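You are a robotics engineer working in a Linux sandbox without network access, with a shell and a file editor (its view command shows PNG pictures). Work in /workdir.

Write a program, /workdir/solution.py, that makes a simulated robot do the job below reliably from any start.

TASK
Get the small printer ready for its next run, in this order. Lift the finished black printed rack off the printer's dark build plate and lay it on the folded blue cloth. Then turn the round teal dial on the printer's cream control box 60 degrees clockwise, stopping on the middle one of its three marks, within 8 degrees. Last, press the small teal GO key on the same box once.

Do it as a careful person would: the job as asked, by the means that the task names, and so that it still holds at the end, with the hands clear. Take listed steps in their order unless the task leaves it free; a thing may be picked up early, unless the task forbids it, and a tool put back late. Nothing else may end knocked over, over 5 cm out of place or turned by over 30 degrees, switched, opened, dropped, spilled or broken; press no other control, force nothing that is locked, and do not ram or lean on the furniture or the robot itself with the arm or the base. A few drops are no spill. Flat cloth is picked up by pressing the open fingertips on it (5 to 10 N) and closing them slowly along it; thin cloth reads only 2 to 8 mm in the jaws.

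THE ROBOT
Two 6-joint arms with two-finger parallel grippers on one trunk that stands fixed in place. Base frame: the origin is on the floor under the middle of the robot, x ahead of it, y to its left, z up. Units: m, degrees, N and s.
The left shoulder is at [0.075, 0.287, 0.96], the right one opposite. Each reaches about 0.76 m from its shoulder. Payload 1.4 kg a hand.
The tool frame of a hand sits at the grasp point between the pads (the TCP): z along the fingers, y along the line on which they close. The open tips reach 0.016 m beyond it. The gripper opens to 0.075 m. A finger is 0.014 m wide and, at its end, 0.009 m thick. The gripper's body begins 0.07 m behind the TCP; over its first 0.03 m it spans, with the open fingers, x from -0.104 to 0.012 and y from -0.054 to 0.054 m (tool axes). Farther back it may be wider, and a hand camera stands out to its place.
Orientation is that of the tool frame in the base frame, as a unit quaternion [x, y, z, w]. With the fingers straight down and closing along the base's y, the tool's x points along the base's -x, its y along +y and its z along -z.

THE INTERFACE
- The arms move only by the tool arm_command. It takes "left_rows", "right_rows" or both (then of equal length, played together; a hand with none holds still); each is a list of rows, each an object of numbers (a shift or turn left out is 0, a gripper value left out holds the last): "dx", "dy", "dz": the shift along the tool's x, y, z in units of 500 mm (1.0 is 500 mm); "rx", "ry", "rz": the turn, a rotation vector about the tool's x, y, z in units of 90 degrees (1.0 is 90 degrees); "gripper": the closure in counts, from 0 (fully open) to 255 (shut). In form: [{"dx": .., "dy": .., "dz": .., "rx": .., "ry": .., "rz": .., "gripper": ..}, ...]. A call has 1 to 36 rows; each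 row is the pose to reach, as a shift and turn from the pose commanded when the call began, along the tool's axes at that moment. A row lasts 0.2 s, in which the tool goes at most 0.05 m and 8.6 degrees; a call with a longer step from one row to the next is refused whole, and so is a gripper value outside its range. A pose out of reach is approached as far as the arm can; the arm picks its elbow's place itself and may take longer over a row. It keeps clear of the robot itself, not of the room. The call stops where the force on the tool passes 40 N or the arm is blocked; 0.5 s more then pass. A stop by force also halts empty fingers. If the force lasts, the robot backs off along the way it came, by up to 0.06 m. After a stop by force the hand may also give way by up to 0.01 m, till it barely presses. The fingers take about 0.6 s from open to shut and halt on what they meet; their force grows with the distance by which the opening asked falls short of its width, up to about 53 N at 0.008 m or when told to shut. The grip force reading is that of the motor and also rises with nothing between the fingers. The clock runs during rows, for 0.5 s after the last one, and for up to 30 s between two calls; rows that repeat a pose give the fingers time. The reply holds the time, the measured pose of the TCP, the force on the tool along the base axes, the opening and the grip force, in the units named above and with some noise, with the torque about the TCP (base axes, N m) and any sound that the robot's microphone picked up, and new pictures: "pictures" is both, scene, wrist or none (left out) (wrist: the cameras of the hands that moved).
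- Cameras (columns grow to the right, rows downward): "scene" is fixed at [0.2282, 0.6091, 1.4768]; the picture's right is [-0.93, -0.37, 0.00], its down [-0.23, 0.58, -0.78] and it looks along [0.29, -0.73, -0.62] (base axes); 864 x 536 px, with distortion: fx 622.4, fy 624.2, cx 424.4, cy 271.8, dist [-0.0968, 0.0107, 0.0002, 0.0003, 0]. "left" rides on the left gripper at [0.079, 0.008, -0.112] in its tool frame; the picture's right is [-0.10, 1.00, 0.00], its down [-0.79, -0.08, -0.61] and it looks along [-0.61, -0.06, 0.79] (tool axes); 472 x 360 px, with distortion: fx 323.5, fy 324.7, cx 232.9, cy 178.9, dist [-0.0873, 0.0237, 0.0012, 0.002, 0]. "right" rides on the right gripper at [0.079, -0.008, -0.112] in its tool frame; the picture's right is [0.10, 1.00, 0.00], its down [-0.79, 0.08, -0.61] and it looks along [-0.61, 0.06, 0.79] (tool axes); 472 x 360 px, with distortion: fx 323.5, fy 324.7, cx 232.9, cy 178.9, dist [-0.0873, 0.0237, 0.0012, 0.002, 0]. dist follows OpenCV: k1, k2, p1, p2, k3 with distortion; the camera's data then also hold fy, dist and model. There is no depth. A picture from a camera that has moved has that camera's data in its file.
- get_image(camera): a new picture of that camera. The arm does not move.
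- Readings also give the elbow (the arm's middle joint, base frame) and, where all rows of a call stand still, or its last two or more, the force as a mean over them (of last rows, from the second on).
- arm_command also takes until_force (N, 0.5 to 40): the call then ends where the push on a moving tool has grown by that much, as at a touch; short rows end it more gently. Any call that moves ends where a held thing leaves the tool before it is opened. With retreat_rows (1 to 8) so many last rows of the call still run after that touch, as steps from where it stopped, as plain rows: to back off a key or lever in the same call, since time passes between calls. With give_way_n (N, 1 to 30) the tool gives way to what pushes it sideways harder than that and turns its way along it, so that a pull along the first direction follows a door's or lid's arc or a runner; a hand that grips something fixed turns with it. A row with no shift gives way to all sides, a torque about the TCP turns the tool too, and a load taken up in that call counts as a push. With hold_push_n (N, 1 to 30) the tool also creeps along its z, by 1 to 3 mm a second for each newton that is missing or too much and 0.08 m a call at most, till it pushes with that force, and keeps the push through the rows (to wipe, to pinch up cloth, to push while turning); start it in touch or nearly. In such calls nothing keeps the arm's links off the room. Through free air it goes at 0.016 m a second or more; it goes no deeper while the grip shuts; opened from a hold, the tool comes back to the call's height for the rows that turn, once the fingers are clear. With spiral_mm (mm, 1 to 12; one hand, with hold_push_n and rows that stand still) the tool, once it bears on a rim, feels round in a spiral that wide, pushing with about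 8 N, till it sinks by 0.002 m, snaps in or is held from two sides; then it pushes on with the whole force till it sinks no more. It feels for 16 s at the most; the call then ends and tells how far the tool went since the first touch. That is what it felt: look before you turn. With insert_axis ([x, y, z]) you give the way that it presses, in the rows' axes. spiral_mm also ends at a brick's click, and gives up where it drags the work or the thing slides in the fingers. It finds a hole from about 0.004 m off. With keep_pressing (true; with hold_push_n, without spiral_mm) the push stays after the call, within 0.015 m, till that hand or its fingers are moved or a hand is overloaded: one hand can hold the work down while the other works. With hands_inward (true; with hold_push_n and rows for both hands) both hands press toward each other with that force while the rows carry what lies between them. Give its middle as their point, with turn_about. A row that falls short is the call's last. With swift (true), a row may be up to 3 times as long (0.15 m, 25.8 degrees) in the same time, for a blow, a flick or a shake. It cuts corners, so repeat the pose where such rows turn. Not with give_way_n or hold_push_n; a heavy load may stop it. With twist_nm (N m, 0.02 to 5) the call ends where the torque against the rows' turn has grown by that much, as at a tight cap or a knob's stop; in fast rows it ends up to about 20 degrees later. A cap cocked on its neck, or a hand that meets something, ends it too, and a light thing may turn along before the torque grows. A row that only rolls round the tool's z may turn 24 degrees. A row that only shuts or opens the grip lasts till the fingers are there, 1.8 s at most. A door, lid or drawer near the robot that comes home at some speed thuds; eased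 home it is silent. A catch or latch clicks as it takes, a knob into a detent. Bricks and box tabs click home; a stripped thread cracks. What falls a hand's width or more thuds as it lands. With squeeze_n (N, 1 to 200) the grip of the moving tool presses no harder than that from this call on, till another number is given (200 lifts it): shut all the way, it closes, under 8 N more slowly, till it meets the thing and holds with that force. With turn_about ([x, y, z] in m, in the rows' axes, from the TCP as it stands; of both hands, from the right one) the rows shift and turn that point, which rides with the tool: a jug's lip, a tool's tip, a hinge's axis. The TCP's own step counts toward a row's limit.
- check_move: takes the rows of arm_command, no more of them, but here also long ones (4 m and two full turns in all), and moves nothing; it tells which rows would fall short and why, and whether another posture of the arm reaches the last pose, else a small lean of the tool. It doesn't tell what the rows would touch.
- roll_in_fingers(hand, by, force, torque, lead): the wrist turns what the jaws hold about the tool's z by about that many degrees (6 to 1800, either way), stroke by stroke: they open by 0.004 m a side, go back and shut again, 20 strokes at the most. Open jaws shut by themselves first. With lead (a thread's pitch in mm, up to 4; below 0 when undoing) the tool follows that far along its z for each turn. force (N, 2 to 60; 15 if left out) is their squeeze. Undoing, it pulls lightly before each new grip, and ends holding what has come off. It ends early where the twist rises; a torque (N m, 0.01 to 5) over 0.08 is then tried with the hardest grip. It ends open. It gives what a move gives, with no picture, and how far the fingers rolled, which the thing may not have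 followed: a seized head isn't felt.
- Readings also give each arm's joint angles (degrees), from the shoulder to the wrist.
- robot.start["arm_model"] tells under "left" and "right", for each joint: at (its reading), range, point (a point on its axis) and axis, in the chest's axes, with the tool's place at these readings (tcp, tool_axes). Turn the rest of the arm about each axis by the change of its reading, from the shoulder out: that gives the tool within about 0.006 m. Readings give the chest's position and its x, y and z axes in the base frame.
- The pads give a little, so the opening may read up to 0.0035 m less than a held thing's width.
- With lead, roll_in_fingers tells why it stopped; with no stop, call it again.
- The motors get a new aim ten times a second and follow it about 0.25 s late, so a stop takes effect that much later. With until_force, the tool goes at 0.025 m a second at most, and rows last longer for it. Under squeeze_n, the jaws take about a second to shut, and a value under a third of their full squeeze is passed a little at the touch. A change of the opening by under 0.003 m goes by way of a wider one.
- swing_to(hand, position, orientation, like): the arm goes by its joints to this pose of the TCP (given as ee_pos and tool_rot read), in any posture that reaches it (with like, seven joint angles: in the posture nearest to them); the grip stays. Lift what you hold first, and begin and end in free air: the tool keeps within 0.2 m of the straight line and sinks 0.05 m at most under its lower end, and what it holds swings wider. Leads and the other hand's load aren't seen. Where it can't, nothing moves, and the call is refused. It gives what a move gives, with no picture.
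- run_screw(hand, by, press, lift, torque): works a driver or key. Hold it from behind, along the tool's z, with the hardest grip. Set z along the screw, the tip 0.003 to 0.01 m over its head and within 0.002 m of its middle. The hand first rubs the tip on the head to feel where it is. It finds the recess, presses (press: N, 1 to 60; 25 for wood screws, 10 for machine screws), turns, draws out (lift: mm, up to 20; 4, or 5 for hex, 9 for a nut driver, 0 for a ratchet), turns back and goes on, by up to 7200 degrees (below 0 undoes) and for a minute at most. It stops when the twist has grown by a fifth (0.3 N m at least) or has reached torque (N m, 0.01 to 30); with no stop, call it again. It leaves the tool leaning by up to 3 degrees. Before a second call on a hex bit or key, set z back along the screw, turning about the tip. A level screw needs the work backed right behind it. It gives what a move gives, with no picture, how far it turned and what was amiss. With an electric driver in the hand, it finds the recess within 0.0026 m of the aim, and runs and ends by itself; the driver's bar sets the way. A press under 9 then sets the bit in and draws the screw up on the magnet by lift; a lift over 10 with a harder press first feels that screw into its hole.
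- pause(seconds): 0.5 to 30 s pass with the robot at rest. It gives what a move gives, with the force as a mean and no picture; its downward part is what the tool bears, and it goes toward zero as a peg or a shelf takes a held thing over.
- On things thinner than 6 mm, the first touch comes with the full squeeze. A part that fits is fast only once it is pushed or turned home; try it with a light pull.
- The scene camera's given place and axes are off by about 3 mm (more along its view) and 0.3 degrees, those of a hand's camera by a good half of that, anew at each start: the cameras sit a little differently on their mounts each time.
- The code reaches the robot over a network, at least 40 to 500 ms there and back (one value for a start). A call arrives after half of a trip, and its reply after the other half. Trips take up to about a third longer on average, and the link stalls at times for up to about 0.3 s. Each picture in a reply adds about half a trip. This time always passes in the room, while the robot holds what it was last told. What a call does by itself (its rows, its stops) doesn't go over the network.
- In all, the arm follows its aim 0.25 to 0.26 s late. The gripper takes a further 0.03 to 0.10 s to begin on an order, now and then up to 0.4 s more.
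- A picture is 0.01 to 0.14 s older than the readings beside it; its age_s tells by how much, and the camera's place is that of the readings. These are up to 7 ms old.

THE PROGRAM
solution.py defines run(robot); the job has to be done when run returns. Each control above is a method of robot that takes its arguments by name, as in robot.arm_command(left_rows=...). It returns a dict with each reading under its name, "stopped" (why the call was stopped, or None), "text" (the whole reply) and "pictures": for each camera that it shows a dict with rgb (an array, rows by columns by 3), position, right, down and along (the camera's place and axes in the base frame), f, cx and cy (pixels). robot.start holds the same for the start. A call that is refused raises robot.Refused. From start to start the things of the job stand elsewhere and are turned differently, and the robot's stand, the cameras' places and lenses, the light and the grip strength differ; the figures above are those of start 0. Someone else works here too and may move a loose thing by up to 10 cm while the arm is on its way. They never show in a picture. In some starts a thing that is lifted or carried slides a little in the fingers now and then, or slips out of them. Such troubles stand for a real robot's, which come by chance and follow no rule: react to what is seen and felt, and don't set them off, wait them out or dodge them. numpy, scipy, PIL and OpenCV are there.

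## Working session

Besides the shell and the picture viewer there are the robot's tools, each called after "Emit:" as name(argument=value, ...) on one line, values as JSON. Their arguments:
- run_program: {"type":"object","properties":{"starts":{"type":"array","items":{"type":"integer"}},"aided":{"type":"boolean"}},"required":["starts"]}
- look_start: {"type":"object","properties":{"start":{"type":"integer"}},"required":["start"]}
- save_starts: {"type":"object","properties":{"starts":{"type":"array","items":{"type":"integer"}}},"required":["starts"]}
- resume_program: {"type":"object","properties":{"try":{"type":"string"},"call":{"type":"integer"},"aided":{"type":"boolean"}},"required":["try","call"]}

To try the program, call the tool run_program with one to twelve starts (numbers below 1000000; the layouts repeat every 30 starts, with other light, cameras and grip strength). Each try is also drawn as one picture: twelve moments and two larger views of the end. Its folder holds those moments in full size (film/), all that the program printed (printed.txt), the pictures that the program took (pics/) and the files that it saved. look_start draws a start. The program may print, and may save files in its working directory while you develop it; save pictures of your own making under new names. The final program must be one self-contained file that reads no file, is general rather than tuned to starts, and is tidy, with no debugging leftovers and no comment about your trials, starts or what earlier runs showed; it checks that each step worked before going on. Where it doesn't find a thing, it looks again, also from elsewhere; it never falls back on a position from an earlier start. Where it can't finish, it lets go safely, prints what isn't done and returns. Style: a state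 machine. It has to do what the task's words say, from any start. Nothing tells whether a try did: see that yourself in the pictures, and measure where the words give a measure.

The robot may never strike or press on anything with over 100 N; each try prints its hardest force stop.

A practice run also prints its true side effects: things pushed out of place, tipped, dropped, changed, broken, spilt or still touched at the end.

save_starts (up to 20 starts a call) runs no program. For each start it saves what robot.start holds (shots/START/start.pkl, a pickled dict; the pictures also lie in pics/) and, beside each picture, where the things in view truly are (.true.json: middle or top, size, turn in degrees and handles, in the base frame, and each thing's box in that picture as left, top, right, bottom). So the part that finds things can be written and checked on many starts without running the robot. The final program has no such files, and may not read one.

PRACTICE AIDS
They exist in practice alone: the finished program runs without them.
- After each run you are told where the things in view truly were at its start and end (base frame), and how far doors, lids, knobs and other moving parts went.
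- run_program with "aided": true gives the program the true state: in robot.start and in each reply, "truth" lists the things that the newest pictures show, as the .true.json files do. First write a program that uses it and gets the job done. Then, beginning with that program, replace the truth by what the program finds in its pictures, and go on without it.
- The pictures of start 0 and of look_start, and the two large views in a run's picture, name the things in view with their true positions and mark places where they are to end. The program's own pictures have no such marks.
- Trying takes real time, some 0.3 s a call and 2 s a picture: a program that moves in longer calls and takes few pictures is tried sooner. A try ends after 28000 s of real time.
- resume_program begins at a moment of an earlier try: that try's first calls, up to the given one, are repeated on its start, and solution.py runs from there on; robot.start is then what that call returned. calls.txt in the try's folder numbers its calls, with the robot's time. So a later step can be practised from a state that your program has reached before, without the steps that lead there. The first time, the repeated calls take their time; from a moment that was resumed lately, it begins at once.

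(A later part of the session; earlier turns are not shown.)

```bash
cd /workdir; sh dev/final.sh; cat dev/src/10_head.py dev/src/60_arm.py
```

```text
"""Get the small printer ready for its next run.

The job is a state machine (see Job): find the printer, lay the rack on the cloth, turn the
dial to its middle mark, press GO once, and take the hands away.

The arms' readings are off by degrees, so every picture of the control panel also serves to
calibrate the camera and the arm that took it (see Survey). All planning is done in the printer's
frame: origin on the floor under the dial, x into the desk, y to the left, z up.
Lengths are in metres and angles in radians unless a name says otherwise.
"""
from collections import Counter, defaultdict

import cv2
import numpy as np
from scipy.ndimage import map_coordinates
from scipy.optimize import least_squares
from scipy.spatial.transform import Rotation

DEG = np.pi / 180
X, Y, Z = np.eye(3)
HANDS = ("left", "right")


class Trouble(Exception):
    """A step did not work out as planned."""


# ---------------------------------------------------------------- poses and shapes

def unit(v):
    return v / np.linalg.norm(v, axis=-1, keepdims=True)


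def pose(axes=np.eye(3), origin=(0, 0, 0)):
    """4 x 4 pose; like most helpers here it also takes stacks of values."""
    axes, origin = np.asarray(axes, float), np.asarray(origin, float)
    T = np.zeros(np.broadcast_shapes(axes.shape[:-2], origin.shape[:-1]) + (4, 4))
    T[..., :3, :3], T[..., :3, 3], T[..., 3, 3] = axes, origin, 1
    return T


def shift(v):
    return pose(origin=v)


def turn(rotvec):
    rotvec = np.asarray(rotvec, float)
    axes = Rotation.from_rotvec(rotvec.reshape(-1, 3)).as_matrix()
    return pose(axes.reshape(rotvec.shape[:-1] + (3, 3)))


def yawed(angle):
    return turn(np.multiply.outer(angle, Z))


def above(T, height):
    return shift(np.multiply.outer(height, Z)) @ T


def inv(T):
    back = np.swapaxes(T[..., :3, :3], -1, -2)
    return pose(back, -np.einsum("...ij,...j->...i", back, T[..., :3, 3]))


def apply(T, points):
    return np.asarray(points, float) @ np.swapaxes(T[..., :3, :3], -1, -2) + (
        T[:3, 3] if T.ndim == 2 else T[..., None, :3, 3])


def from_vector(v):
    """Pose from six numbers: a rotation vector and a shift."""
    return shift(v[..., 3:6]) @ turn(v[..., :3])


def to_vector(T):
    rotvec = Rotation.from_matrix(T[..., :3, :3].reshape(-1, 3, 3)).as_rotvec()
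    return np.concatenate([rotvec.reshape(T.shape[:-2] + (3,)), T[..., :3, 3]], -1)


def between(A, B, share):
    """Poses on the straight way from A to B."""
    return A @ from_vector(np.multiply.outer(share, to_vector(inv(A) @ B)))


def yaw_of(T):
    return np.arctan2(T[..., 1, 0], T[..., 0, 0])


def wrap(angle, period=2 * np.pi):
    return (angle + period / 2) % period - period / 2


def grid(*axes):
    """All combinations of the given values, one flat array for each."""
    return [a.ravel() for a in np.meshgrid(*axes, indexing="ij")]


def rectangle(x0, x1, y0, y1):
    return np.array([(x0, y0), (x1, y0), (x1, y1), (x0, y1)])


def circle(radius, count=24):
    angles = np.arange(count) * 2 * np.pi / count
    return radius * np.c_[np.cos(angles), np.sin(angles)]


def level(polygon, z):
    return np.c_[polygon, np.full(len(polygon), z)]


def prism(polygon, z0, z1):
    return np.vstack([level(polygon, z0), level(polygon, z1)])


# ---------------------------------------------------------------- moving

class Arm:
    """One arm: where it is, where it has room, and its motions. Poses are true ones, in the printer's frame."""
    ROW_SHIFT, ROW_TURN = 0.04, 7 * DEG
    MOST_TRIM = np.r_[[4 * DEG] * 3, 0.018, 0.018, 0.022]
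    CLOSE = np.r_[[1.2 * DEG] * 3, 0.0012, 0.0012, 0.003]
    BEARING = 0.014         # an order this far below the tool is more than the joints' friction explains

    def __init__(self, cell, hand):
        self.cell, self.hand = cell, hand
        self.order = tool_pose(cell.reply, hand)    # the commanded pose, as the motors would read it
        self.trim = np.zeros(6)                     # what the order adds to the aim, as the soft joints lag
        self.load = None                            # the held rack, in the tool's frame
        self.caution = 0.0                          # more room to be kept at a touch, since the hand met something

    # Where it is.

    def joints(self, reply=None):
        reading = tool_pose(reply or self.cell.reply, self.hand)
        return inverse(inv(self.cell.survey.read_root[self.hand]) @ reading) + self.cell.survey.arm(self.hand)[1]

    def tool(self):
        return self.cell.survey.tool(self.hand, tool_pose(self.cell.reply, self.hand))

    def opening(self, reply=None):
        return (reply or self.cell.reply)[self.hand + "_opening"]

    def balls(self, reply=None):
        return arm_balls(self.cell.survey.arm(self.hand)[0], self.joints(reply), self.opening(reply))

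    # Where it has room.

    def solve(self, tools):
        """Joint values for these tool poses, and how far each is from the joints' limits."""
        root, offsets, _ = self.cell.survey.arm(self.hand)
        q = inverse(inv(root) @ tools)
        return q, np.where(q[..., 2] > 0, joint_room(q - offsets), -1)

    def place_of(self, q):
        return self.cell.survey.arm(self.hand)[0] @ forward(q)

    def clearance(self, q, opening=None, touching=False):
        """Distance of the arm and its load from the room and from the other arm.

        At a touch, the fingertips, the rack and the other arm do not count.
        """
        opening = self.opening() if opening is None else opening
        centres, radii = arm_balls(self.cell.survey.arm(self.hand)[0], q, opening)
        if touching:
            return (box_gaps(centres, self.cell.obstacles(rack=False)) - radii)[..., FINGERTIP_BALLS:].min(-1)
        if self.load is not None:
            centres = np.concatenate([centres, apply(self.place_of(q) @ self.load, RACK_BALLS)], -2)
            radii = np.r_[radii, np.full(len(RACK_BALLS), RACK_HEIGHT / 2)]
        gaps = box_gaps(centres, self.cell.obstacles())
        for centre, radius in zip(*self.cell.partner(self).balls()):
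            gaps = np.minimum(gaps, np.linalg.norm(centres - centre, axis=-1) - radius - 0.02)
        return (gaps - radii).min(-1)

    def _route(self, start, goal, vias, joints_of, room):
        """Joint values along a free way of up to three straight legs, or None.

        The legs are straight in some coordinates that joints_of turns into joint values. Close to its
        ends, the way needs no more room than there is at them.
        """
        ends = joints_of(np.array([start, goal]))
        end_gaps = self.clearance(ends)

        def passable(starts, stops):
            q = joints_of(np.linspace(starts, stops, 25, axis=-2))
            wanted = (end_gaps - 0.003 + 0.05 * np.linalg.norm(q[..., None, :] - ends, axis=-1)).min(-1)
            inside = joint_room(q) > min(joint_room(ends).min(), 5 * DEG) - DEG
            return (inside & (self.clearance(q) >= np.minimum(wanted, room))).all(-1)

        def way(*corners):
            return joints_of(np.vstack([np.linspace(a, b, 60) for a, b in zip(corners, corners[1:])]))

        if passable(start, goal):
            return way(start, goal)
        vias = vias[joint_room(joints_of(vias)) > 6 * DEG]
        vias = vias[self.clearance(joints_of(vias)) > room]
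        vias = vias[np.argsort(np.linalg.norm(joints_of(vias)[:, None] - ends, axis=-1).sum(1))]
        firsts, lasts = [], []
        for batch in np.array_split(vias, len(vias) // 20 + 1) if len(vias) else []:
            out, back = passable(start, batch), passable(batch, goal)
            if (out & back).any():
                return way(start, batch[out & back][0], goal)
            firsts, lasts = firsts + list(batch[out]), lasts + list(batch[back])
        for first in firsts[:10] if lasts else []:
            free = passable(first, np.array(lasts[:20]))
            if free.any():
                return way(start, first, lasts[free.argmax()], goal)
        return None

    def route(self, goal, room):
        """A free way to these joint values, or None."""
        start, random = self.joints(), np.random.default_rng(0)
        vias = start + (goal - start) * random.random((600, 1))
        vias = vias + random.normal(size=(600, 6)) * random.uniform(5, 45, (600, 1)) * DEG
        return self._route(start, goal, vias, lambda q: q, room)

    def level_route(self, target, room, passage=None):
        """A free way to a tool pose on which the load stays level and over the desk, or None.

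        With a passage, it keeps behind the control box.
        """
        here, random = self.tool() @ self.load, np.random.default_rng(0)
        heading = yawed(yaw_of(here))
        start, goal = to_vector(np.array([here, target @ self.load]) @ inv(heading))
        if passage is None:
            vias = start + (goal - start) * random.random((300, 1))
            vias = (vias + random.normal(size=(300, 6)) * (0, 0, 0.3, 0.04, 0.04, 0.03)) * (0, 0, 1, 1, 1, 1)
        else:
            vias = to_vector(passage @ inv(heading)).reshape(-1, 6)

        def joints_of(v):
            q = self.solve(from_vector(v) @ heading @ inv(self.load))[0]
            if passage is not None:
                (front, right), (_, left) = passage[:, 0, :2, 3]
                q[(v[..., 3] < front - 0.002) & (v[..., 4] > right + 1e-6) & (v[..., 4] < left - 1e-6)] = np.nan
            return q

        return self._route(start, goal, vias[vias[:, 3] > DESK_EDGE_X + 0.07], joints_of, room)

    # Its motions.

    def _order_for(self, tools):
        root, offsets, _ = self.cell.survey.arm(self.hand)
        local = inv(root) @ tools
        q = inverse(local)
        return self.cell.survey.read_root[self.hand] @ forward(q - offsets) @ inv(forward(q)) @ local

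    def _trimmed(self, orders):
        return pose(turn(self.trim[:3])[:3, :3] @ orders[..., :3, :3], orders[..., :3, 3] + self.trim[3:])

    def send(self, orders, grip=None):
        """One call through these commanded poses; a stop raises Trouble."""
        steps = to_vector(inv(self.order) @ orders) / np.repeat([90 * DEG, 0.5], 3)
        rows = [dict(zip(("rx", "ry", "rz", "dx", "dy", "dz"), map(float, step))) for step in steps]
        if grip is not None:
            rows = [dict(row, gripper=grip) for row in rows]
        reply = self.cell.take(self.cell.robot.arm_command(**{self.hand + "_rows": rows}))
        self.order = orders[-1]
        if reply["stopped"]:
            self.order, self.trim = tool_pose(reply, self.hand), np.zeros(6)
            raise Trouble(f"the {self.hand} arm was stopped: {reply['stopped']}")

    def follow(self, tools, pace=1.0):
        """Pass through closely spaced tool poses, starting and stopping softly."""
        orders = self._trimmed(self._order_for(tools))
        lead = to_vector(inv(orders[0]) @ self.order)
        orders = orders @ from_vector(np.linspace(1, 0, len(orders))[:, None] * lead)
        steps = to_vector(inv(orders[:-1]) @ orders[1:])
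        cost = np.maximum(np.linalg.norm(steps[:, :3], axis=1) / self.ROW_TURN,
                          np.linalg.norm(steps[:, 3:], axis=1) / self.ROW_SHIFT)
        spent = np.r_[0, np.cumsum(cost + 1e-9)] / pace
        speeds = np.ones(int(spent[-1]) + 3)
        speeds[[1, -2]], speeds[[0, -1]] = 0.7, 0.3
        marks = np.interp(np.cumsum(speeds) / speeds.sum() * spent[-1], spent, np.arange(len(orders)))
        index = np.minimum(marks.astype(int), len(steps) - 1)
        rows = orders[index] @ from_vector(steps[index] * (marks - index)[:, None])
        for part in np.array_split(rows, len(rows) // 25 + 1):
            self.send(part)

    def travel(self, goal, room=0.035):
        """Go to these joint values by a free way; a load is carried slowly."""
        for wanted in (room, room / 2):
            way = self.route(goal, wanted)
            if way is not None:
                self.trim = np.zeros(6)
                return self.follow(self.place_of(way), 1.0 if self.load is None else 0.5)
        raise Trouble(f"the {self.hand} arm has no free way")

    def carry(self, target):
        """Bring the load to a tool pose: level and behind the control box, as far as that can be done."""
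        for passage in PASSAGES + [None]:
            way = self.level_route(target, 0.025 if passage is None else 0.007, passage)
            if way is not None:
                self.trim = np.zeros(6)
                return self.follow(self.place_of(way), 0.5)
        self.travel(self.solve(target)[0], 0.025)

    def glide(self, target, pace):
        """Go straight to a tool pose."""
        self.follow(between(self.tool(), target, np.linspace(0, 1, 30)), pace)

    def miss(self, target):
        """The turn and the shift, along the base's axes, that still lead to a tool pose."""
        wanted, reading = self._order_for(target), tool_pose(self.cell.reply, self.hand)
        return np.r_[to_vector(wanted @ inv(reading))[:3], wanted[:3, 3] - reading[:3, 3]]

    def bearing(self):
        """How far the order lies below the tool: a measure of how hard it bears on something."""
        return tool_pose(self.cell.reply, self.hand)[2, 3] - self.order[2, 3]

    def settle(self, target):
        """In free air: add to the order until the tool is at the target."""
        for _ in range(6):
            miss = self.miss(target)
            if (abs(miss) < self.CLOSE).all():
                break
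            self.trim = np.clip(self.trim + miss, -self.MOST_TRIM, self.MOST_TRIM)
            self.send(between(self.order, self._trimmed(self._order_for(target)), np.array([0.5, 1])))

    def line_up(self, target):
        self.glide(target, pace=0.3)
        self.settle(target)

    def land(self, target):
        """Sink to the target or onto what is in the way, bearing on it lightly. Returns the height that is left."""
        self.glide(above(target, 0.003), pace=0.2)
        for _ in range(5):
            height, bearing = -self.miss(target)[5], self.bearing()
            if height < 0.001 or bearing > self.BEARING:
                break
            step = min(height + 0.002, self.BEARING + 0.003 - bearing)
            self.trim[5] -= step
            self.send(above(self.order, -step * np.array([0.5, 1])))
        return -self.miss(target)[5]

    def drag(self, way):
        """Move sideways while bearing on something; what friction holds back is made up in a second stroke."""
        target = shift(way) @ self.tool()
        for _ in range(2):
            self.send(shift(np.outer(np.linspace(0.2, 1, 5), self.miss(target)[3:] * (1, 1, 0))) @ self.order)

    def relax(self):
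        """Stop bearing on what is held or touched, so that the hand does not spring when it lets go."""
        self.trim = np.zeros(6)
        self.send(between(self.order, tool_pose(self.cell.reply, self.hand), np.array([0.5, 1])))

    def grip(self, opening):
        self.send(np.array([self.order] * 2), round(255 * (1 - opening / FULL_OPENING)))


class Cell:
    """The robot, its newest readings and what is known of the room."""

    def __init__(self, robot):
        self.robot, self.reply = robot, robot.start
        self.survey = Survey(robot.start)
        self.arms = {hand: Arm(self, hand) for hand in HANDS}
        self.rack = self.cloth = None       # their poses, while they are known to lie somewhere
        self.clicks = 0                     # heard so far

    def take(self, reply):
        self.reply = reply
        self.clicks += str(reply.get("heard")).count("click")
        return reply

    def wait(self):
        self.take(self.robot.pause(seconds=0.5))

    def partner(self, arm):
        return next(other for other in self.arms.values() if other is not arm)

    def obstacles(self, rack=True):
        base = self.survey.base()
        boxes = [(base, low, high) for low, high in TRUNK] + (FURNITURE if self.survey.sightings else UNSEEN_ROOM)
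        if self.cloth is not None:
            boxes.append(cloth_box(self.cloth))
        if rack and self.rack is not None:
            boxes.append((self.rack, RACK_BOX.min(0), RACK_BOX.max(0)))
        return boxes

    def shoot(self, *cameras):
        """New pictures with the arms at rest, each as (camera, picture, readings)."""
        self.wait()
        return [(name, self.robot.get_image(camera=name)["pictures"][name], self.reply) for name in cameras]

    def view(self, shot):
        name, picture, reply = shot
        view = View(picture, self.survey.camera(name, picture_pose(picture)))
        for hand, arm in self.arms.items():
            if hand == name:
                for solid in hand_solids(arm.opening(reply)):
                    view.hide_solid(apply(inv(self.survey.arm(hand)[2]), solid))
            else:
                centres, radii = arm.balls(reply)
                view.hide_balls(centres, radii + 0.008)
        return view

    def sight_panel(self, shot):
        """Take the panel in a picture into the survey. Returns the view, placed by the panel, or None."""
        view = self.view(shot)
        for place in aim_at_panel(view) + [view.place] if self.survey.sightings else search_panel(view):
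            fit = fit_panel(view, place)
            if fit:
                self.survey.add(shot[0], picture_pose(shot[1]), *fit)
                view.place = fit[0]
                return view
        return None

    def viewpoints(self, arm, target, near, far, lowest, room):
        """Joint values at which the hand's camera has a clear look at the target, and the camera's bearings from it."""
        random, count = np.random.default_rng(len(self.survey.sightings)), 6000
        down = np.arcsin(random.uniform(np.sin(lowest), 1, count))
        axes = yawed(random.uniform(0, 2 * np.pi, count)) @ turn(np.outer(down + np.pi / 2, Y))
        eyes = target - axes[:, :3, 2] * random.uniform(near, far, (count, 1))
        cameras = shift(eyes) @ axes @ yawed(random.uniform(0, 2 * np.pi, count)) @ turn(-14 * DEG * X)
        q, joints_room = arm.solve(cameras @ inv(self.survey.arm(arm.hand)[2]))
        q, eyes = q[joints_room > 7 * DEG], eyes[joints_room > 7 * DEG]
        sight_lines = eyes[:, None] + (target - eyes[:, None]) * np.linspace(0, 0.8, 9)[:, None]
        hidden = box_gaps(sight_lines, FURNITURE).min(1, initial=1) < 0.015 if self.survey.sightings else False
        good = (arm.clearance(q, FULL_OPENING) > room) & ~np.asarray(hidden)
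        return q[good], unit(eyes[good] - target)
```

```bash
cd /workdir; cat dev/src/80_job.py
```

```text
# ---------------------------------------------------------------- the job

class Job:
    """The state machine: each state does one step, checks it and returns the state that follows."""
    STEPS = ("lay the rack on the cloth", "turn the dial to its middle mark", "press GO just once")
    MOST_VISITS = 10            # of any one state
    PANEL_SIGHTINGS = 4         # with a hand's camera, before that hand touches anything
    ON_CLOTH = 0.035            # how far the rack may end from the middle of the cloth

    def __init__(self, robot):
        self.cell = Cell(robot)
        self.arm = self.cell.arms["right"]      # the arm at work; the other one is parked
        self.steps_done = 0
        self.looks = defaultdict(list)          # for each thing being sought: the places it has been sought from
        self.rack_hint = ON_PLATE               # where to look for the rack first
        self.dropped_at = None                  # about where the rack got loose, until it is set down again
        self.doubted = None                     # a pose of the rack that a check has called into question
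        self.taken_at = None                    # the tool's pose when it took the rack
        self.before_go = None                   # clicks heard and the display's text before the first stroke on GO

    def run(self):
        state, visits = self.find_printer, Counter()
        while state:
            visits[state] += 1
            state = self.attempt(state) if visits[state] <= self.MOST_VISITS else self.give_up()
        undone = self.STEPS[self.steps_done:]
        print("Not done: " + "; ".join(undone) if undone else "The printer is ready.")

    def attempt(self, state):
        try:
            return state()
        except (Trouble, self.cell.robot.Refused) as trouble:
            print(f"{state.__name__}: {trouble}")
            note('trouble', text=str(trouble))
            return self.recover

    def next_step(self):
        if not self.cell.survey.sightings:
            return self.find_printer
        return (self.find_things, self.turn_dial, self.press_go, self.clear_away)[self.steps_done]

    # Looking.

    def look_at(self, targets, earlier, near, far, room=0.04):
        """A hand picture of the first target that can be looked at.

        It is taken from above, or from a place unlike the earlier ones, to which it is added.
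        """
        options = (self.cell.viewpoints(self.arm, target, near, far + farther, lowest * DEG, room)
                   for target in targets for farther, lowest in ((0, 40), (0.15, 25)))
        q, bearings = next((option for option in options if len(option[0])), (None, None))
        if q is None:
            raise Trouble("there is no place to look from")
        places = np.c_[q, 4 * bearings]
        distances = [np.linalg.norm(places - other, axis=1) for other in earlier]
        merit = np.min(distances, 0) if earlier else 8 * bearings[:, 2]
        best = np.argmax(merit - 0.5 * np.linalg.norm(q - self.arm.joints(), axis=1))
        earlier.append(places[best])
        self.arm.travel(q[best])
        if self.arm.opening() < FULL_OPENING - 0.003:       # the fingers would block the view
            self.arm.grip(FULL_OPENING)
        return self.cell.shoot(self.arm.hand)[0]

    def panel_views(self, most):
        """Views of the control panel from ever new places."""
        earlier = []
        for _ in range(most):
            view = self.cell.sight_panel(self.look_at([PANEL_MIDDLE], earlier, 0.20, 0.28))
            note('panel', ok=view is not None)
            if view:
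                yield view

    def read_panel(self, read, most):
        """What a function reads off the first view of the panel in which it can, or None."""
        return next((value for value in map(read, self.panel_views(most)) if value is not None), None)

    def locate_cloth(self):
        cell, earlier = self.cell, self.looks["cloth"]
        shots = cell.shoot("scene")
        for y in (0.23, 0.23, 0.33, 0.13, None):
            evidence = cloth_evidence([cell.view(shot) for shot in shots])
            cloth = search_cloth(evidence)
            match = cloth_match(evidence, cloth)
            note('cloth', cloth=cloth, match=match)
            if match > (0.72 if len(shots) < 3 else 0.35):
                cell.cloth = cloth
                earlier.clear()
                return
            if y is not None:
                targets = [cloth[:3, 3]] * int(match > 0.15) + [(0, y, DESK_Z), (0, 0.1, DESK_Z)]
                shots.append(self.look_at(targets, earlier, 0.28, 0.38))
        raise Trouble("the cloth is not to be seen")

    def likeliest_rack(self, views, guesses=()):
        """The rack's pose by these pictures, and how well it fits them."""
        cloth, dropped = self.cell.cloth, self.dropped_at is not None
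        fits = [refine_rack(views, rack) for rack in [*guesses, *search_rack(views, shift(PLATE_Z * Z), PLATE)]]
        if dropped or (len(views) > 1 and max(fit for _, fit in fits) < 0.55):
            racks = search_rack(views, shift(DESK_Z * Z), (DESK_EDGE_X, 0.16, -0.1, 0.5))
            racks += search_rack(views, cloth, (-0.08, 0.08, -0.08, 0.08))
            if dropped and len(views) > 1:
                racks += search_fallen_rack(views, self.dropped_at, SUPPORTS + [cloth_box(cloth)])
            fits += [refine_rack(views, rack) for rack in racks]
        note('racks', fits=sorted(fits, key=lambda fit: -fit[1])[:2])
        return max(fits, key=lambda fit: fit[1] + 0.05 * lies_level(fit[0]))

    def locate_rack(self):
        """Look from several places until the pictures agree on the rack."""
        cell, earlier = self.cell, self.looks["rack"]
        views = [cell.view(shot) for shot in cell.shoot("scene")]
        rack, fit = self.likeliest_rack(views)
        for place in [self.rack_hint] * 3 + [ON_PLATE, PANEL_MIDDLE, cell.cloth[:3, 3]]:
            before, targets = rack, [rack[:3, 3]] * int(fit > 0.5) + [place, PANEL_MIDDLE]
            views = views[-2:] + [cell.view(self.look_at(targets, earlier, 0.22, 0.32))]
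            rack, fit = self.likeliest_rack(views, [before])
            if fit > 0.5 and len(views) > 2 and apart(rack, before) < 0.008:
                cell.rack, self.rack_hint = rack, rack[:3, 3]
                earlier.clear()
                return
        raise Trouble("the rack is not to be seen")

    def rack_has_moved(self):
        rack = self.cell.rack
        if self.doubted is not None and apart(rack, self.doubted) < 0.01:
            return False
        scene, close_up = (self.cell.view(shot) for shot in self.cell.shoot("scene", self.arm.hand))
        seen, fit = max(self.likeliest_rack([scene], [rack]), refine_rack([close_up], rack), key=lambda fit: fit[1])
        note('hover', rack=rack, seen=seen, fit=fit, own=refine_rack([close_up], rack)[1])
        return fit < 0.45 or apart(seen, rack) > 0.015

    def cloth_has_moved(self):
        """Whether the cloth lies elsewhere than thought; if so, its pose is set right."""
        cell = self.cell
        evidence = cloth_evidence([cell.view(shot) for shot in cell.shoot("scene", self.arm.hand)])
        best = search_cloth(evidence)
        here, there = cloth_match(evidence, cell.cloth), cloth_match(evidence, best)
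        note('overcloth', here=here, best=best, there=there, opening=self.arm.opening())
        if there < here + 0.08:
            return False
        cell.cloth = best
        return True

    def rack_is_on_cloth(self):
        place = apply(inv(self.cell.cloth), self.cell.rack[:3, 3])
        return np.hypot(*place[:2]) < self.ON_CLOTH and abs(place[2]) < 0.03

    # Choosing the arm.

    def park(self, arm):
        """Fold an arm up beside the robot."""
        side = 1 if arm.hand == "left" else -1
        q = np.array([[side * azimuth, -15, 95, 70, 0, 0] for azimuth in (45, 30, 60, 15, 75)]) * DEG
        goal = q[np.minimum(arm.clearance(q), 0.06).argmax()]
        if abs(goal - arm.joints()).max() > 10 * DEG:
            arm.travel(goal)

    def work_with(self, arm):
        """Park the other arm and calibrate this one on the panel."""
        self.park(self.cell.partner(arm))
        self.arm = arm
        views = self.panel_views(3 * self.PANEL_SIGHTINGS)
        while self.cell.survey.count(arm.hand) < self.PANEL_SIGHTINGS:
            if next(views, None) is None:
                raise Trouble(f"the {arm.hand} camera does not make out the control panel")

    def ablest(self, plan):
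        """The best score of a plan and its arm; the one at work keeps the job unless the other is much better."""
        options = [(plan(arm)[0], arm) for arm in self.cell.arms.values()]
        return max(options, key=lambda option: option[0] + 0.5 * (option[1] is self.arm))

    def planned(self, plan):
        """Put the ablest arm to work and return its touch."""
        score, arm = self.ablest(plan)
        if score == NO_PLAN:
            raise Trouble("it is out of reach of both arms")
        if arm is self.arm:
            return plan(arm)[1]
        self.work_with(arm)
        return self.planned(plan)

    # Touching.

    def hover(self, touch):
        target = backed_off(touch, HOVER)
        if self.arm.load is None:
            self.arm.travel(self.arm.solve(target)[0])
        else:
            self.arm.carry(target)
        self.arm.settle(target)

    def line_up(self, touch):
        """From the hover down to just above the thing."""
        self.arm.line_up(backed_off(touch, 0.03))

    def rise(self, height=HOVER):
        """Lift the hand; a held rack that reaches in under the gantry is drawn out as well."""
        arm = self.arm
        target = backed_off(arm.tool(), height)
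        if arm.load is not None:
            target = shift(min(0.195 - apply(target @ arm.load, RACK_BOX)[:, 0].max(), 0) * X) @ target
        arm.trim = np.zeros(6)
        arm.glide(target, pace=0.3)

    def holding_rack(self):
        return self.arm.load is not None and 0.05 < self.arm.opening() < 0.071

    def set_down(self, touch):
        """From the hover: lower the rack until it bears, and let it go."""
        arm = self.arm
        self.line_up(touch)
        arm.land(above(touch, -0.003))
        note('down', height=-arm.miss(touch)[5], opening=arm.opening())
        if not self.holding_rack():
            raise Trouble("the rack has slipped out")
        arm.grip(FULL_OPENING)
        self.cell.rack, arm.load = touch @ arm.load, None
        self.rack_hint, self.dropped_at = self.cell.rack[:3, 3], None
        self.rise()

    def put_back(self):
        """Return a held rack to where it was taken."""
        if self.holding_rack():
            self.hover(self.taken_at)
            self.set_down(self.taken_at)

    def lower_rack(self):
        """Lower a held rack onto whatever is under it."""
        arm = self.arm
        while self.holding_rack() and arm.bearing() < 2 * arm.BEARING:
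            arm.send(above(arm.order, np.array([-0.005, -0.01])))

    def let_go(self):
        """Open the hand and lift it clear."""
        arm = self.arm
        if arm.load is not None:
            self.dropped_at, arm.load = arm.tool() @ arm.load, None
            self.rack_hint = self.dropped_at[:3, 3] * (1, 1, 0) + PANEL[:3, 3]
        if arm.opening() > 0.01:
            arm.grip(min(arm.opening() + 0.02, FULL_OPENING))
        if arm.clearance(arm.joints()) < 0.025:
            self.rise()

    def stroke_key(self, touch):
        """Bear on the key in small steps until it clicks.

        A quick or a hard stroke makes it bounce, and so does a sideways move, at which the soft arm dips.
        So the hand lines up well above the key and then goes only straight down and straight up.
        """
        cell, arm = self.cell, self.arm
        clicks = cell.clicks
        arm.grip(0)
        self.hover(touch)
        arm.line_up(above(touch, 0.018))
        while cell.clicks == clicks and arm.bearing() < 0.03 and arm.miss(touch)[5] < 0.008:
            arm.send(above(arm.order, np.array([-0.003, -0.006])))
        note('press', bearing=arm.bearing(), tool=arm.tool(), touch=touch)
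        arm.send(above(arm.order, np.array([0.003, 0.01, 0.02, 0.03, 0.04, 0.05, 0.06])))

    # The states.

    def find_printer(self):
        cell = self.cell
        if cell.sight_panel(cell.shoot("scene")[0]):
            return self.find_things
        for arm in cell.arms.values():
            self.park(cell.partner(arm))
            self.arm = arm
            for y in (0, 0.12, -0.12, 0.25, -0.25):
                shot = self.look_at([(0.53, y, 0.8)], self.looks["printer"], 0.3, 0.42, room=0.02)
                if cell.sight_panel(shot) or cell.sight_panel(cell.shoot("scene")[0]):
                    return self.find_things
        raise Trouble("the control panel is not to be seen")

    def find_things(self):
        cell = self.cell
        self.work_with(self.arm)
        self.locate_cloth()
        self.locate_rack()
        if self.rack_is_on_cloth() and self.dropped_at is None:
            return self.check_rack
        rack = upright(cell.rack)
        options = [(*self.ablest(lambda arm: plan_pick(arm, rack, cell.cloth)), self.pick_rack)]
        if options[0][0] < 0:
            options.append((*self.ablest(lambda arm: plan_drawing(arm, rack, cell.cloth)), self.draw_rack))
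        note('options', scores=[option[0] for option in options])
        score, arm, state = max(options, key=lambda option: option[0])
        if score == NO_PLAN:
            raise Trouble("the rack is out of reach of both arms")
        if arm is not self.arm:
            self.work_with(arm)
            return self.find_things
        return state

    def draw_rack(self):
        """Draw a rack that leaves the fingers no room to a freer place, and look at it anew."""
        cell, arm = self.cell, self.arm
        _, touch, way = plan_drawing(arm, upright(cell.rack), cell.cloth)
        arm.grip(0)
        self.hover(touch)
        self.line_up(touch)
        height = arm.land(above(touch, -0.012))
        note('press', height=height, bearing=arm.bearing(), tool=arm.tool(), touch=touch)
        if not 0.002 < height < 0.025:
            raise Trouble("the fingertips did not come down on the rack")
        arm.drag(way)
        note('drawn', way=way * 1000, bearing=arm.bearing(), tool=arm.tool(), touch=shift(way) @ touch)
        self.dropped_at = shift(way) @ cell.rack
        self.rack_hint = self.dropped_at[:3, 3]
        self.rise()
        return self.find_things

    def pick_rack(self):
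        cell, arm = self.cell, self.arm
        rack = upright(cell.rack)
        touch = rack @ plan_pick(arm, rack, cell.cloth)[1]
        arm.grip(FULL_OPENING)
        self.hover(touch)
        self.line_up(touch)
        if self.rack_has_moved():
            self.doubted = cell.rack
            raise Trouble("the rack is no longer where it was")
        height = arm.land(above(touch, 0.002))
        note('down', height=height)
        arm.caution = arm.caution + 0.004 if height > 0.009 else 0.0
        if arm.caution:
            raise Trouble("the fingers did not get down beside the rack")
        arm.grip(0)
        note('shut', opening=arm.opening(), tool=arm.tool(), touch=touch, grip=inv(rack) @ touch)
        self.taken_at = arm.tool()
        arm.load, cell.rack = inv(straightened(inv(rack) @ self.taken_at)), None
        if not self.holding_rack():
            raise Trouble("the fingers did not close on the rack")
        self.rise()
        return self.lay_rack

    def lay_rack(self):
        arm = self.arm
        if not self.holding_rack():
            raise Trouble("the rack has slipped out")
        scores, racks = plan_laying(arm, inv(arm.load)[None], self.cell.cloth)
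        if scores[0] == NO_PLAN:
            self.put_back()
            raise Trouble("the cloth is out of reach with this grip")
        touch = racks[0] @ inv(arm.load)
        self.hover(touch)
        if self.cloth_has_moved():
            return self.lay_rack
        self.set_down(touch)
        return self.check_rack

    def check_rack(self):
        cell = self.cell
        views = [cell.view(self.look_at([cell.rack[:3, 3]], [], 0.25, 0.35)), cell.view(cell.shoot("scene")[0])]
        cell.cloth = search_cloth(cloth_evidence(views))
        options = [cell.rack, cell.rack @ UPTURN, *search_rack(views, cell.cloth, (-0.05, 0.05, -0.05, 0.05))]
        rack, fit = max((refine_rack(views, rack) for rack in options), key=lambda fit: fit[1])
        note('laid', fit=fit, rack=rack, cloth=cell.cloth)
        if fit > 0.5:
            cell.rack = rack
        if fit <= 0.5 or not self.rack_is_on_cloth():
            raise Trouble("the rack does not lie on the middle of the cloth")
        self.steps_done = 1
        return self.turn_dial

    def turn_dial(self):
        angle = self.read_panel(pointer_angle, 6)
        note('pointer', angle=angle)
        if angle is None:
            raise Trouble("the dial's pointer is not to be seen")
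        stroke = DIAL_MIDDLE_MARK - angle
        if abs(stroke) < 3 * DEG:
            self.steps_done = 2
            return self.press_go
        touch = self.planned(lambda arm: plan_dial(arm, stroke))
        arm = self.arm
        arm.grip(DIAL_OPENING)
        self.hover(touch)
        self.line_up(touch)
        height = arm.land(touch)
        note('down', height=height)
        if height > 0.004:
            raise Trouble("the fingers did not get down beside the dial")
        arm.grip(0)
        note('shut', opening=arm.opening(), tool=arm.tool(), touch=touch)
        if abs(arm.opening() - 2 * DIAL_RADIUS) > 0.006:
            raise Trouble("the fingers did not close on the dial")
        arm.follow(on_dial(touch, np.linspace(0, stroke, 40)), pace=0.5)
        arm.relax()
        arm.grip(2 * DIAL_RADIUS + 0.01)
        self.rise()
        return self.turn_dial

    def press_go(self):
        """Stroke the key unless its click or a new text on the display shows that it has been pressed."""
        cell = self.cell
        touch = self.planned(plan_key)
        if self.before_go is None:
            self.before_go = cell.clicks, self.read_panel(display_text, 3)
        else:
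            clicks, text = self.before_go
            now = self.read_panel(display_text, 3)
            changed = text is not None and now is not None and text @ now < 0.65
            note('display', same=None if text is None or now is None else text @ now, clicks=cell.clicks - clicks)
            if cell.clicks > clicks + 1:
                print("press_go: the key clicked more than once")
                return self.clear_away
            if changed or cell.clicks > clicks:
                self.steps_done = 3
                return self.clear_away
        self.stroke_key(touch)
        return self.press_go

    def clear_away(self):
        self.park(self.arm)

    def recover(self):
        """Get the hand free and take up the open step again."""
        self.cell.wait()
        if not self.holding_rack():
            self.let_go()
            return self.next_step()
        if self.arm.clearance(self.arm.joints()) < 0.015:
            self.rise(0.03)
        return self.lay_rack

    def give_up(self):
        """Set down what is held and take the hand away; each part is tried even if the one before fails."""
        for part in (self.put_back, self.lower_rack, self.let_go, self.clear_away):
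            self.attempt(part)


def run(robot):
    Job(robot).run()
```

```bash
cd /workdir; cat dev/src/70_plans.py dev/src/50_survey.py
```

```text
# ---------------------------------------------------------------- choosing how to take hold

HOVER = 0.05            # every touch is made in a straight line from this far above
DIAL_OPENING = 0.050
KEY_CANTS = np.array([-20, -15, -10, 10, 15, 20]) * DEG
NO_PLAN = -np.inf       # the score of what cannot be done


def leaning(heading, pitch, spot):
    """Tool poses that lean about the closing line, the fingertips on z = 0 and a spot of the tool over the origin."""
    tools = turn(np.outer(np.pi / 2 + pitch, Y))
    ahead = (tools[:, 0, :3] * spot).sum(1)
    height = TIP_REACH * np.sin(pitch) + TIP_HALF_WIDTH * abs(np.cos(pitch))
    return yawed(heading) @ shift(np.c_[-ahead, 0 * ahead, height]) @ tools


def backed_off(tools, distance):
    """Tool poses raised as steeply as can be done without a shift along the closing line."""
    line = tools[..., :3, 1]
    return shift(distance * unit(Z - line * line[..., 2:])) @ tools


def tips_get_down(touches, opening, obstacles):
    """Whether the fingertips pass all obstacles on their way down to these touches, and do not sink in there."""
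    tips = hand_balls(opening)[:FINGERTIP_BALLS]
    return np.all([box_gaps(apply(backed_off(touches, height), tips[:, :3]), obstacles) - tips[:, 3] > gap
                   for height, gap in ((0, -0.0025), (0.014, 0.002), (0.028, 0.002))], (0, -1))


def ease(arm, touches, opening, approach=HOVER):
    """How well an arm gets to these touches and to where it approaches them from: 1 is at ease, 0 just barely."""
    q, room = arm.solve(np.stack([touches, backed_off(touches, approach)]))
    score = np.minimum(room.min(0) / (12 * DEG), 1)
    score[score > 0] *= tips_get_down(touches[score > 0], opening, arm.cell.obstacles(rack=False))
    gaps = arm.clearance(q[:, score > 0], opening, touching=True)
    score[score > 0] = np.minimum(score[score > 0], (gaps.min(0, initial=1) - 0.004 - arm.caution) / 0.014)
    return score


def rated(easiness, merit):
    """A plan's score: its ease and its other merits, or NO_PLAN where the arm does not get there."""
    return np.where(easiness > 0, easiness + merit, NO_PLAN)


def plan_laying(arm, grips, cloth):
    """For each grip (the tool in the rack's frame): the score of the best way to lay the rack, and its pose then."""
    yaw, back = grid(np.arange(0, 360, 7.5) * DEG, (0, -0.015, 0.015))
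    racks = cloth @ yawed(yaw) @ shift(np.outer(back, X))
    centred, diagonal = -20 * abs(back), 0.05 * abs(np.sin(2 * yaw))
    score = rated(ease(arm, racks @ grips[:, None], RACK_WIDTH), centred + diagonal)
    return score.max(1), racks[score.argmax(1)]


def passes_box(arm, grips):
    """For each grip: whether the rack can be carried past behind the control box."""
    return ease(arm, PASSAGES[0] @ grips[:, None, None], RACK_WIDTH, 0).max(2).min(1) > 0.65


def upright(rack):
    """The hand takes a rack that lies on its back as it would take an upright one in its place."""
    return rack if rack[2, 2] > 0 else rack @ UPTURN


def rack_grips(skews, lifts):
    """Grips across the rack's width (the tool in the rack's frame), each with a merit.

    The arms reach the rack only with the hand leaning along it. A skewed grip takes it by one end
    and lets the closing fingers turn it straight; a lifted one stays above its underside.
    """
    backs, pitches = np.arange(0, 0.081, 0.008), np.arange(0, 111, 3) * DEG
    side, skew, lift, back, pitch = grid((0, np.pi), skews, lifts, backs, pitches)
    spots = yawed(side) @ shift(np.outer(lift, Z) - np.outer(back, X)) @ yawed(skew)
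    ahead, across, _ = np.moveaxis(apply(inv(spots), RACK_TOP_EDGES[0][::3]), -1, 0)
    tip = TIP_REACH * np.cos(pitch) + TIP_HALF_WIDTH * np.sin(pitch)
    heel = tip - 2 * TIP_HALF_WIDTH * np.sin(pitch) - (RACK_HEIGHT - lift) / np.tan(np.clip(pitch, DEG, 45 * DEG))

    def span(margin):
        inside = (ahead < tip[:, None] + margin) & (ahead > heel[:, None] - margin)
        return np.where(inside, across, 1).min(1), np.where(inside, across, -1).max(1)

    (low, high), (sure_low, sure_high) = span(0.004), span(-0.008)
    fits = (high - low < FULL_OPENING - 0.006) & (sure_high - sure_low > RACK_WIDTH - 0.007)
    fits &= (pitch > 16 * DEG) | (back > 0.03)      # or else the rack's end meets the palm
    grips = spots @ shift(np.outer((low + high) / 2, Y)) @ leaning(0 * side, pitch, np.zeros(3))
    awkwardness = 0.3 * (back / 0.06) ** 2 + 60 * np.maximum(high - low - RACK_WIDTH, 0) + abs(skew) + 40 * lift
    return grips[fits], (0.1 * np.sin(pitch) - awkwardness)[fits]


def straightened(grip):
    """A grip as it is once the fingers have turned the rack straight and centred it."""
    skew = wrap(np.arctan2(-grip[0, 1], grip[1, 1]), np.pi)
    return pose(yawed(-skew)[:3, :3] @ grip[:3, :3], grip[:3, 3] * (1, 0, 1))


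def plan_pick(arm, rack, cloth):
    """The best grip on the lying rack that also lets it be laid on the cloth, as (score, grip).

    Plain grips are tried first, and awkward ones only until a good one is found.
    """
    best = NO_PLAN, None
    skews = np.arange(-24, 25, 4) * DEG
    for grips, merit in (rack_grips(*kinds) for kinds in (([0], [0]), (skews, [0]), (skews, (0.004, 0.008)))):
        score = ease(arm, rack @ grips, FULL_OPENING)
        tried = [k for k in np.argsort(-(score + merit)) if score[k] > 0][:150]
        if tried:
            held = np.array([straightened(grip) for grip in grips[tried]])
            laying = plan_laying(arm, held, cloth)[0]
            total = np.minimum(score[tried], laying - 0.05) + merit[tried] + 0.4 * passes_box(arm, held)
            best = max(best, (total.max(), grips[tried][total.argmax()]), key=lambda plan: plan[0])
        if best[0] > 0.7:
            break
    return best


def drawn(rack, along, ways):
    """The rack's poses once a spot along it has been drawn these ways, with its other end trailing."""
    spot, tail = apply(rack, np.outer((along, -0.075 * np.sign(along)), X))
    swing = np.angle((spot + ways - tail) @ (1, 1j, 0) / ((spot - tail) @ (1, 1j, 0)))
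    return shift(spot + ways) @ yawed(swing) @ shift(-spot) @ rack


def plan_drawing(arm, rack, cloth):
    """The best way to draw a hemmed-in rack free under the shut fingertips, as (score, tool pose, way).

    It leads to where either arm has a grip, or else toward the cloth.
    """
    best, (grips, merit) = (NO_PLAN, None, None), rack_grips([0], [0])
    heading, pitch = grid(np.arange(0, 360, 12) * DEG, np.arange(30, 91, 6) * DEG)
    ways = level(np.vstack([circle(length, 12) for length in (0.018, 0.035)]), 0)
    rise = 0.5 / max(abs(rack[2, 1]) / RACK_WIDTH, abs(rack[2, 2]) / RACK_HEIGHT)
    for along in (-0.06, -0.02, 0.02, 0.06):
        spot = apply(rack, (along, 0, RACK_HEIGHT / 2)) + rise * Z
        touches = shift(spot) @ leaning(heading, pitch, TIP_REACH * Z)
        at_first = ease(arm, touches, 0)
        for way, moved in zip(ways, drawn(rack, along, ways)) if at_first.max() > 0 else []:
            score = rated(np.minimum(at_first, ease(arm, shift(way) @ touches, 0)), 0.5 * np.sin(pitch))
            if score.max() > NO_PLAN and box_gaps(apply(moved, RACK_BALLS), arm.cell.obstacles(rack=False)).min() > 0:
                grip = max(rated(ease(a, moved @ grips, FULL_OPENING), merit).max() for a in arm.cell.arms.values())
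                onward = way @ unit(cloth[:3, 3] - spot)
                total = max(grip, -0.5) - 1.5 + 10 * abs(along) + 0.2 * score.max() + 3 * onward
                best = max(best, (total, touches[score.argmax()], way), key=lambda plan: plan[0])
    return best


def on_dial(tools, angle):
    """Tool poses turned about the dial's axis."""
    return PANEL @ yawed(angle) @ inv(PANEL) @ tools


def plan_dial(arm, stroke):
    """The best grip on the dial for turning it by that angle, as (score, tool pose)."""
    heading, pitch = grid(np.arange(0, 360, 6) * DEG, np.arange(35, 116, 5) * DEG)
    grips = PANEL @ shift(0.003 * Z) @ leaning(heading, pitch, 0.011 * Z)       # clear of the raised marks
    easiness = ease(arm, on_dial(grips, np.linspace(0, stroke, 4)[:, None]), DIAL_OPENING).min(0)
    steep, off_keys = np.sin(pitch), 0.1 * abs(np.sin(heading + stroke / 2))
    score = rated(easiness, steep + off_keys)
    return score.max(), grips[score.argmax()]


def plan_key(arm):
    """The best pose of the shut fingers on the GO key, as (score, tool pose).

    Flat fingertips and a stretched arm chatter on it, and fingers that lean far skid. So the hand
    is canted a little onto the edge of one fingertip, to the side that lets the elbow bend.
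    """
    heading, pitch, cant = grid(np.arange(0, 360, 6) * DEG, np.arange(40, 111, 10) * DEG, KEY_CANTS)
    lowest_edge = np.outer(np.clip(np.cos(pitch) / 0.25, -1, 1), TIP_HALF_WIDTH * X) + TIP_REACH * Z
    canted = shift(lowest_edge) @ turn(np.outer(cant, X)) @ shift(-lowest_edge - np.outer(0.012 * np.sin(cant), Y))
    touches = PANEL @ shift(GO_KEY) @ leaning(heading, pitch, lowest_edge) @ canted
    bend = arm.solve(touches)[0][:, 2]
    steep, along_key = 6 * np.sin(pitch) * np.cos(cant), 0.1 * abs(np.sin(heading))
    bent = 2 * np.minimum(bend, 50 * DEG) + 0.1 * bend
    score = rated(ease(arm, touches, 0), steep + along_key + bent)
    return score.max(), touches[score.argmax()]


# ---------------------------------------------------------------- calibration

def picture_pose(picture):
    axes = np.transpose([picture["right"], picture["down"], picture["along"]])
    return pose(Rotation.from_matrix(axes).as_matrix(), picture["position"])


def tool_pose(reply, hand):
    return pose(Rotation.from_quat(reply[hand + "_tool_rot"]).as_matrix(), reply[hand + "_ee_pos"])


class Survey:
    """Where the printer stands and how the cameras and arms differ from their readings.

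    One least-squares fit explains all pictures of the panel. Its unknowns: the printer's pose, the
    scene camera's mount and, for each arm, joint offsets, its root's mount and its camera's mount.
    """
    PRINTER, SCENE = slice(0, 6), slice(6, 12)
    ARM = {"left": 12, "right": 30}
    ARM_SPREAD = np.r_[np.array([1, 1, 1.5, 2.5, 2, 2.5]) * DEG, np.array([0.6, 0.6, 0.05]) * DEG, [0.007] * 3,
                       [0.2 * DEG] * 3, [0.0015] * 3]
    SPREAD = np.r_[1e-4, 1e-4, 1, 0.3, 0.3, 0.01, [0.3 * DEG] * 3, 0.003, 0.003, 0.005, ARM_SPREAD, ARM_SPREAD]
    UNEXPLAINED = np.diag(np.r_[[0.12 * DEG] * 3, [0.0005] * 3] ** 2)

    def __init__(self, start):
        chest = pose(np.transpose(start["chest axes"]), start["chest position"])
        self.read_root, self.read_mount = {}, {}
        for hand in HANDS:
            axis, shoulder = start["arm_model"][hand]["point"][:2]
            self.read_root[hand] = shift(apply(chest, (axis[0], axis[1], shoulder[2])))
            self.read_mount[hand] = inv(tool_pose(start, hand)) @ picture_pose(start["pictures"][hand])
        self.rough = pose()             # the printer in the base frame, before the fit
        self.values = np.zeros(len(self.SPREAD))
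        self.sightings = []

    def base(self, values=None):
        """The base frame, seen from the printer's."""
        return inv(self.rough @ from_vector((self.values if values is None else values)[..., self.PRINTER]))

    def arm(self, hand, values=None):
        """An arm's root in the printer's frame, its joint offsets and its camera in the tool frame."""
        own = (self.values if values is None else values)[..., self.ARM[hand]:self.ARM[hand] + 18]
        root = self.base(values) @ self.read_root[hand] @ from_vector(own[..., 6:12])
        return root, own[..., :6], self.read_mount[hand] @ from_vector(own[..., 12:])

    def tool(self, hand, reading, values=None):
        """True tool pose in the printer's frame, from the pose that the motors read."""
        root, offsets, _ = self.arm(hand, values)
        local = inv(self.read_root[hand]) @ reading
        q = inverse(local)
        return root @ forward(q + offsets) @ inv(forward(q)) @ local

    def camera(self, name, reading, values=None):
        """True camera pose in the printer's frame, from the pose given with its picture."""
        if name == "scene":
            mount = from_vector((self.values if values is None else values)[..., self.SCENE])
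            return self.base(values) @ reading @ mount
        return self.tool(name, reading @ inv(self.read_mount[name]), values) @ self.arm(name, values)[2]

    def add(self, name, reading, place, information):
        """Take in one sighting of the panel and fit everything anew."""
        if not self.sightings:
            whole = reading @ inv(place)
            dial = apply(whole, DIAL_MIDDLE)
            self.rough = shift((dial[0], dial[1], 0)) @ yawed(yaw_of(whole))
        weight = np.linalg.cholesky(np.linalg.inv(np.linalg.inv(information) + self.UNEXPLAINED))
        self.sightings.append((name, reading, place, weight))
        nudges = np.vstack([np.zeros(len(self.SPREAD)), np.diag(self.SPREAD) * 1e-4])
        for _ in range(4):
            rows = [(self.values + nudges) / self.SPREAD]
            for sighting in self.sightings:
                miss = self._miss(self.values + nudges, *sighting)
                rows.append(miss / np.sqrt(1 + miss[0] @ miss[0] / 30))
            rows = np.hstack(rows)
            slopes = (rows[1:] - rows[0]).T / 1e-4
            self.values = self.values - np.linalg.lstsq(slopes, rows[0], rcond=None)[0] * self.SPREAD

    def _miss(self, values, name, reading, place, weight):
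        centred = shift(DIAL_MIDDLE)
        return to_vector(inv(centred) @ self.camera(name, reading, values) @ inv(place) @ centred) @ weight

    def count(self, name):
        return sum(sighting[0] == name for sighting in self.sightings)
```

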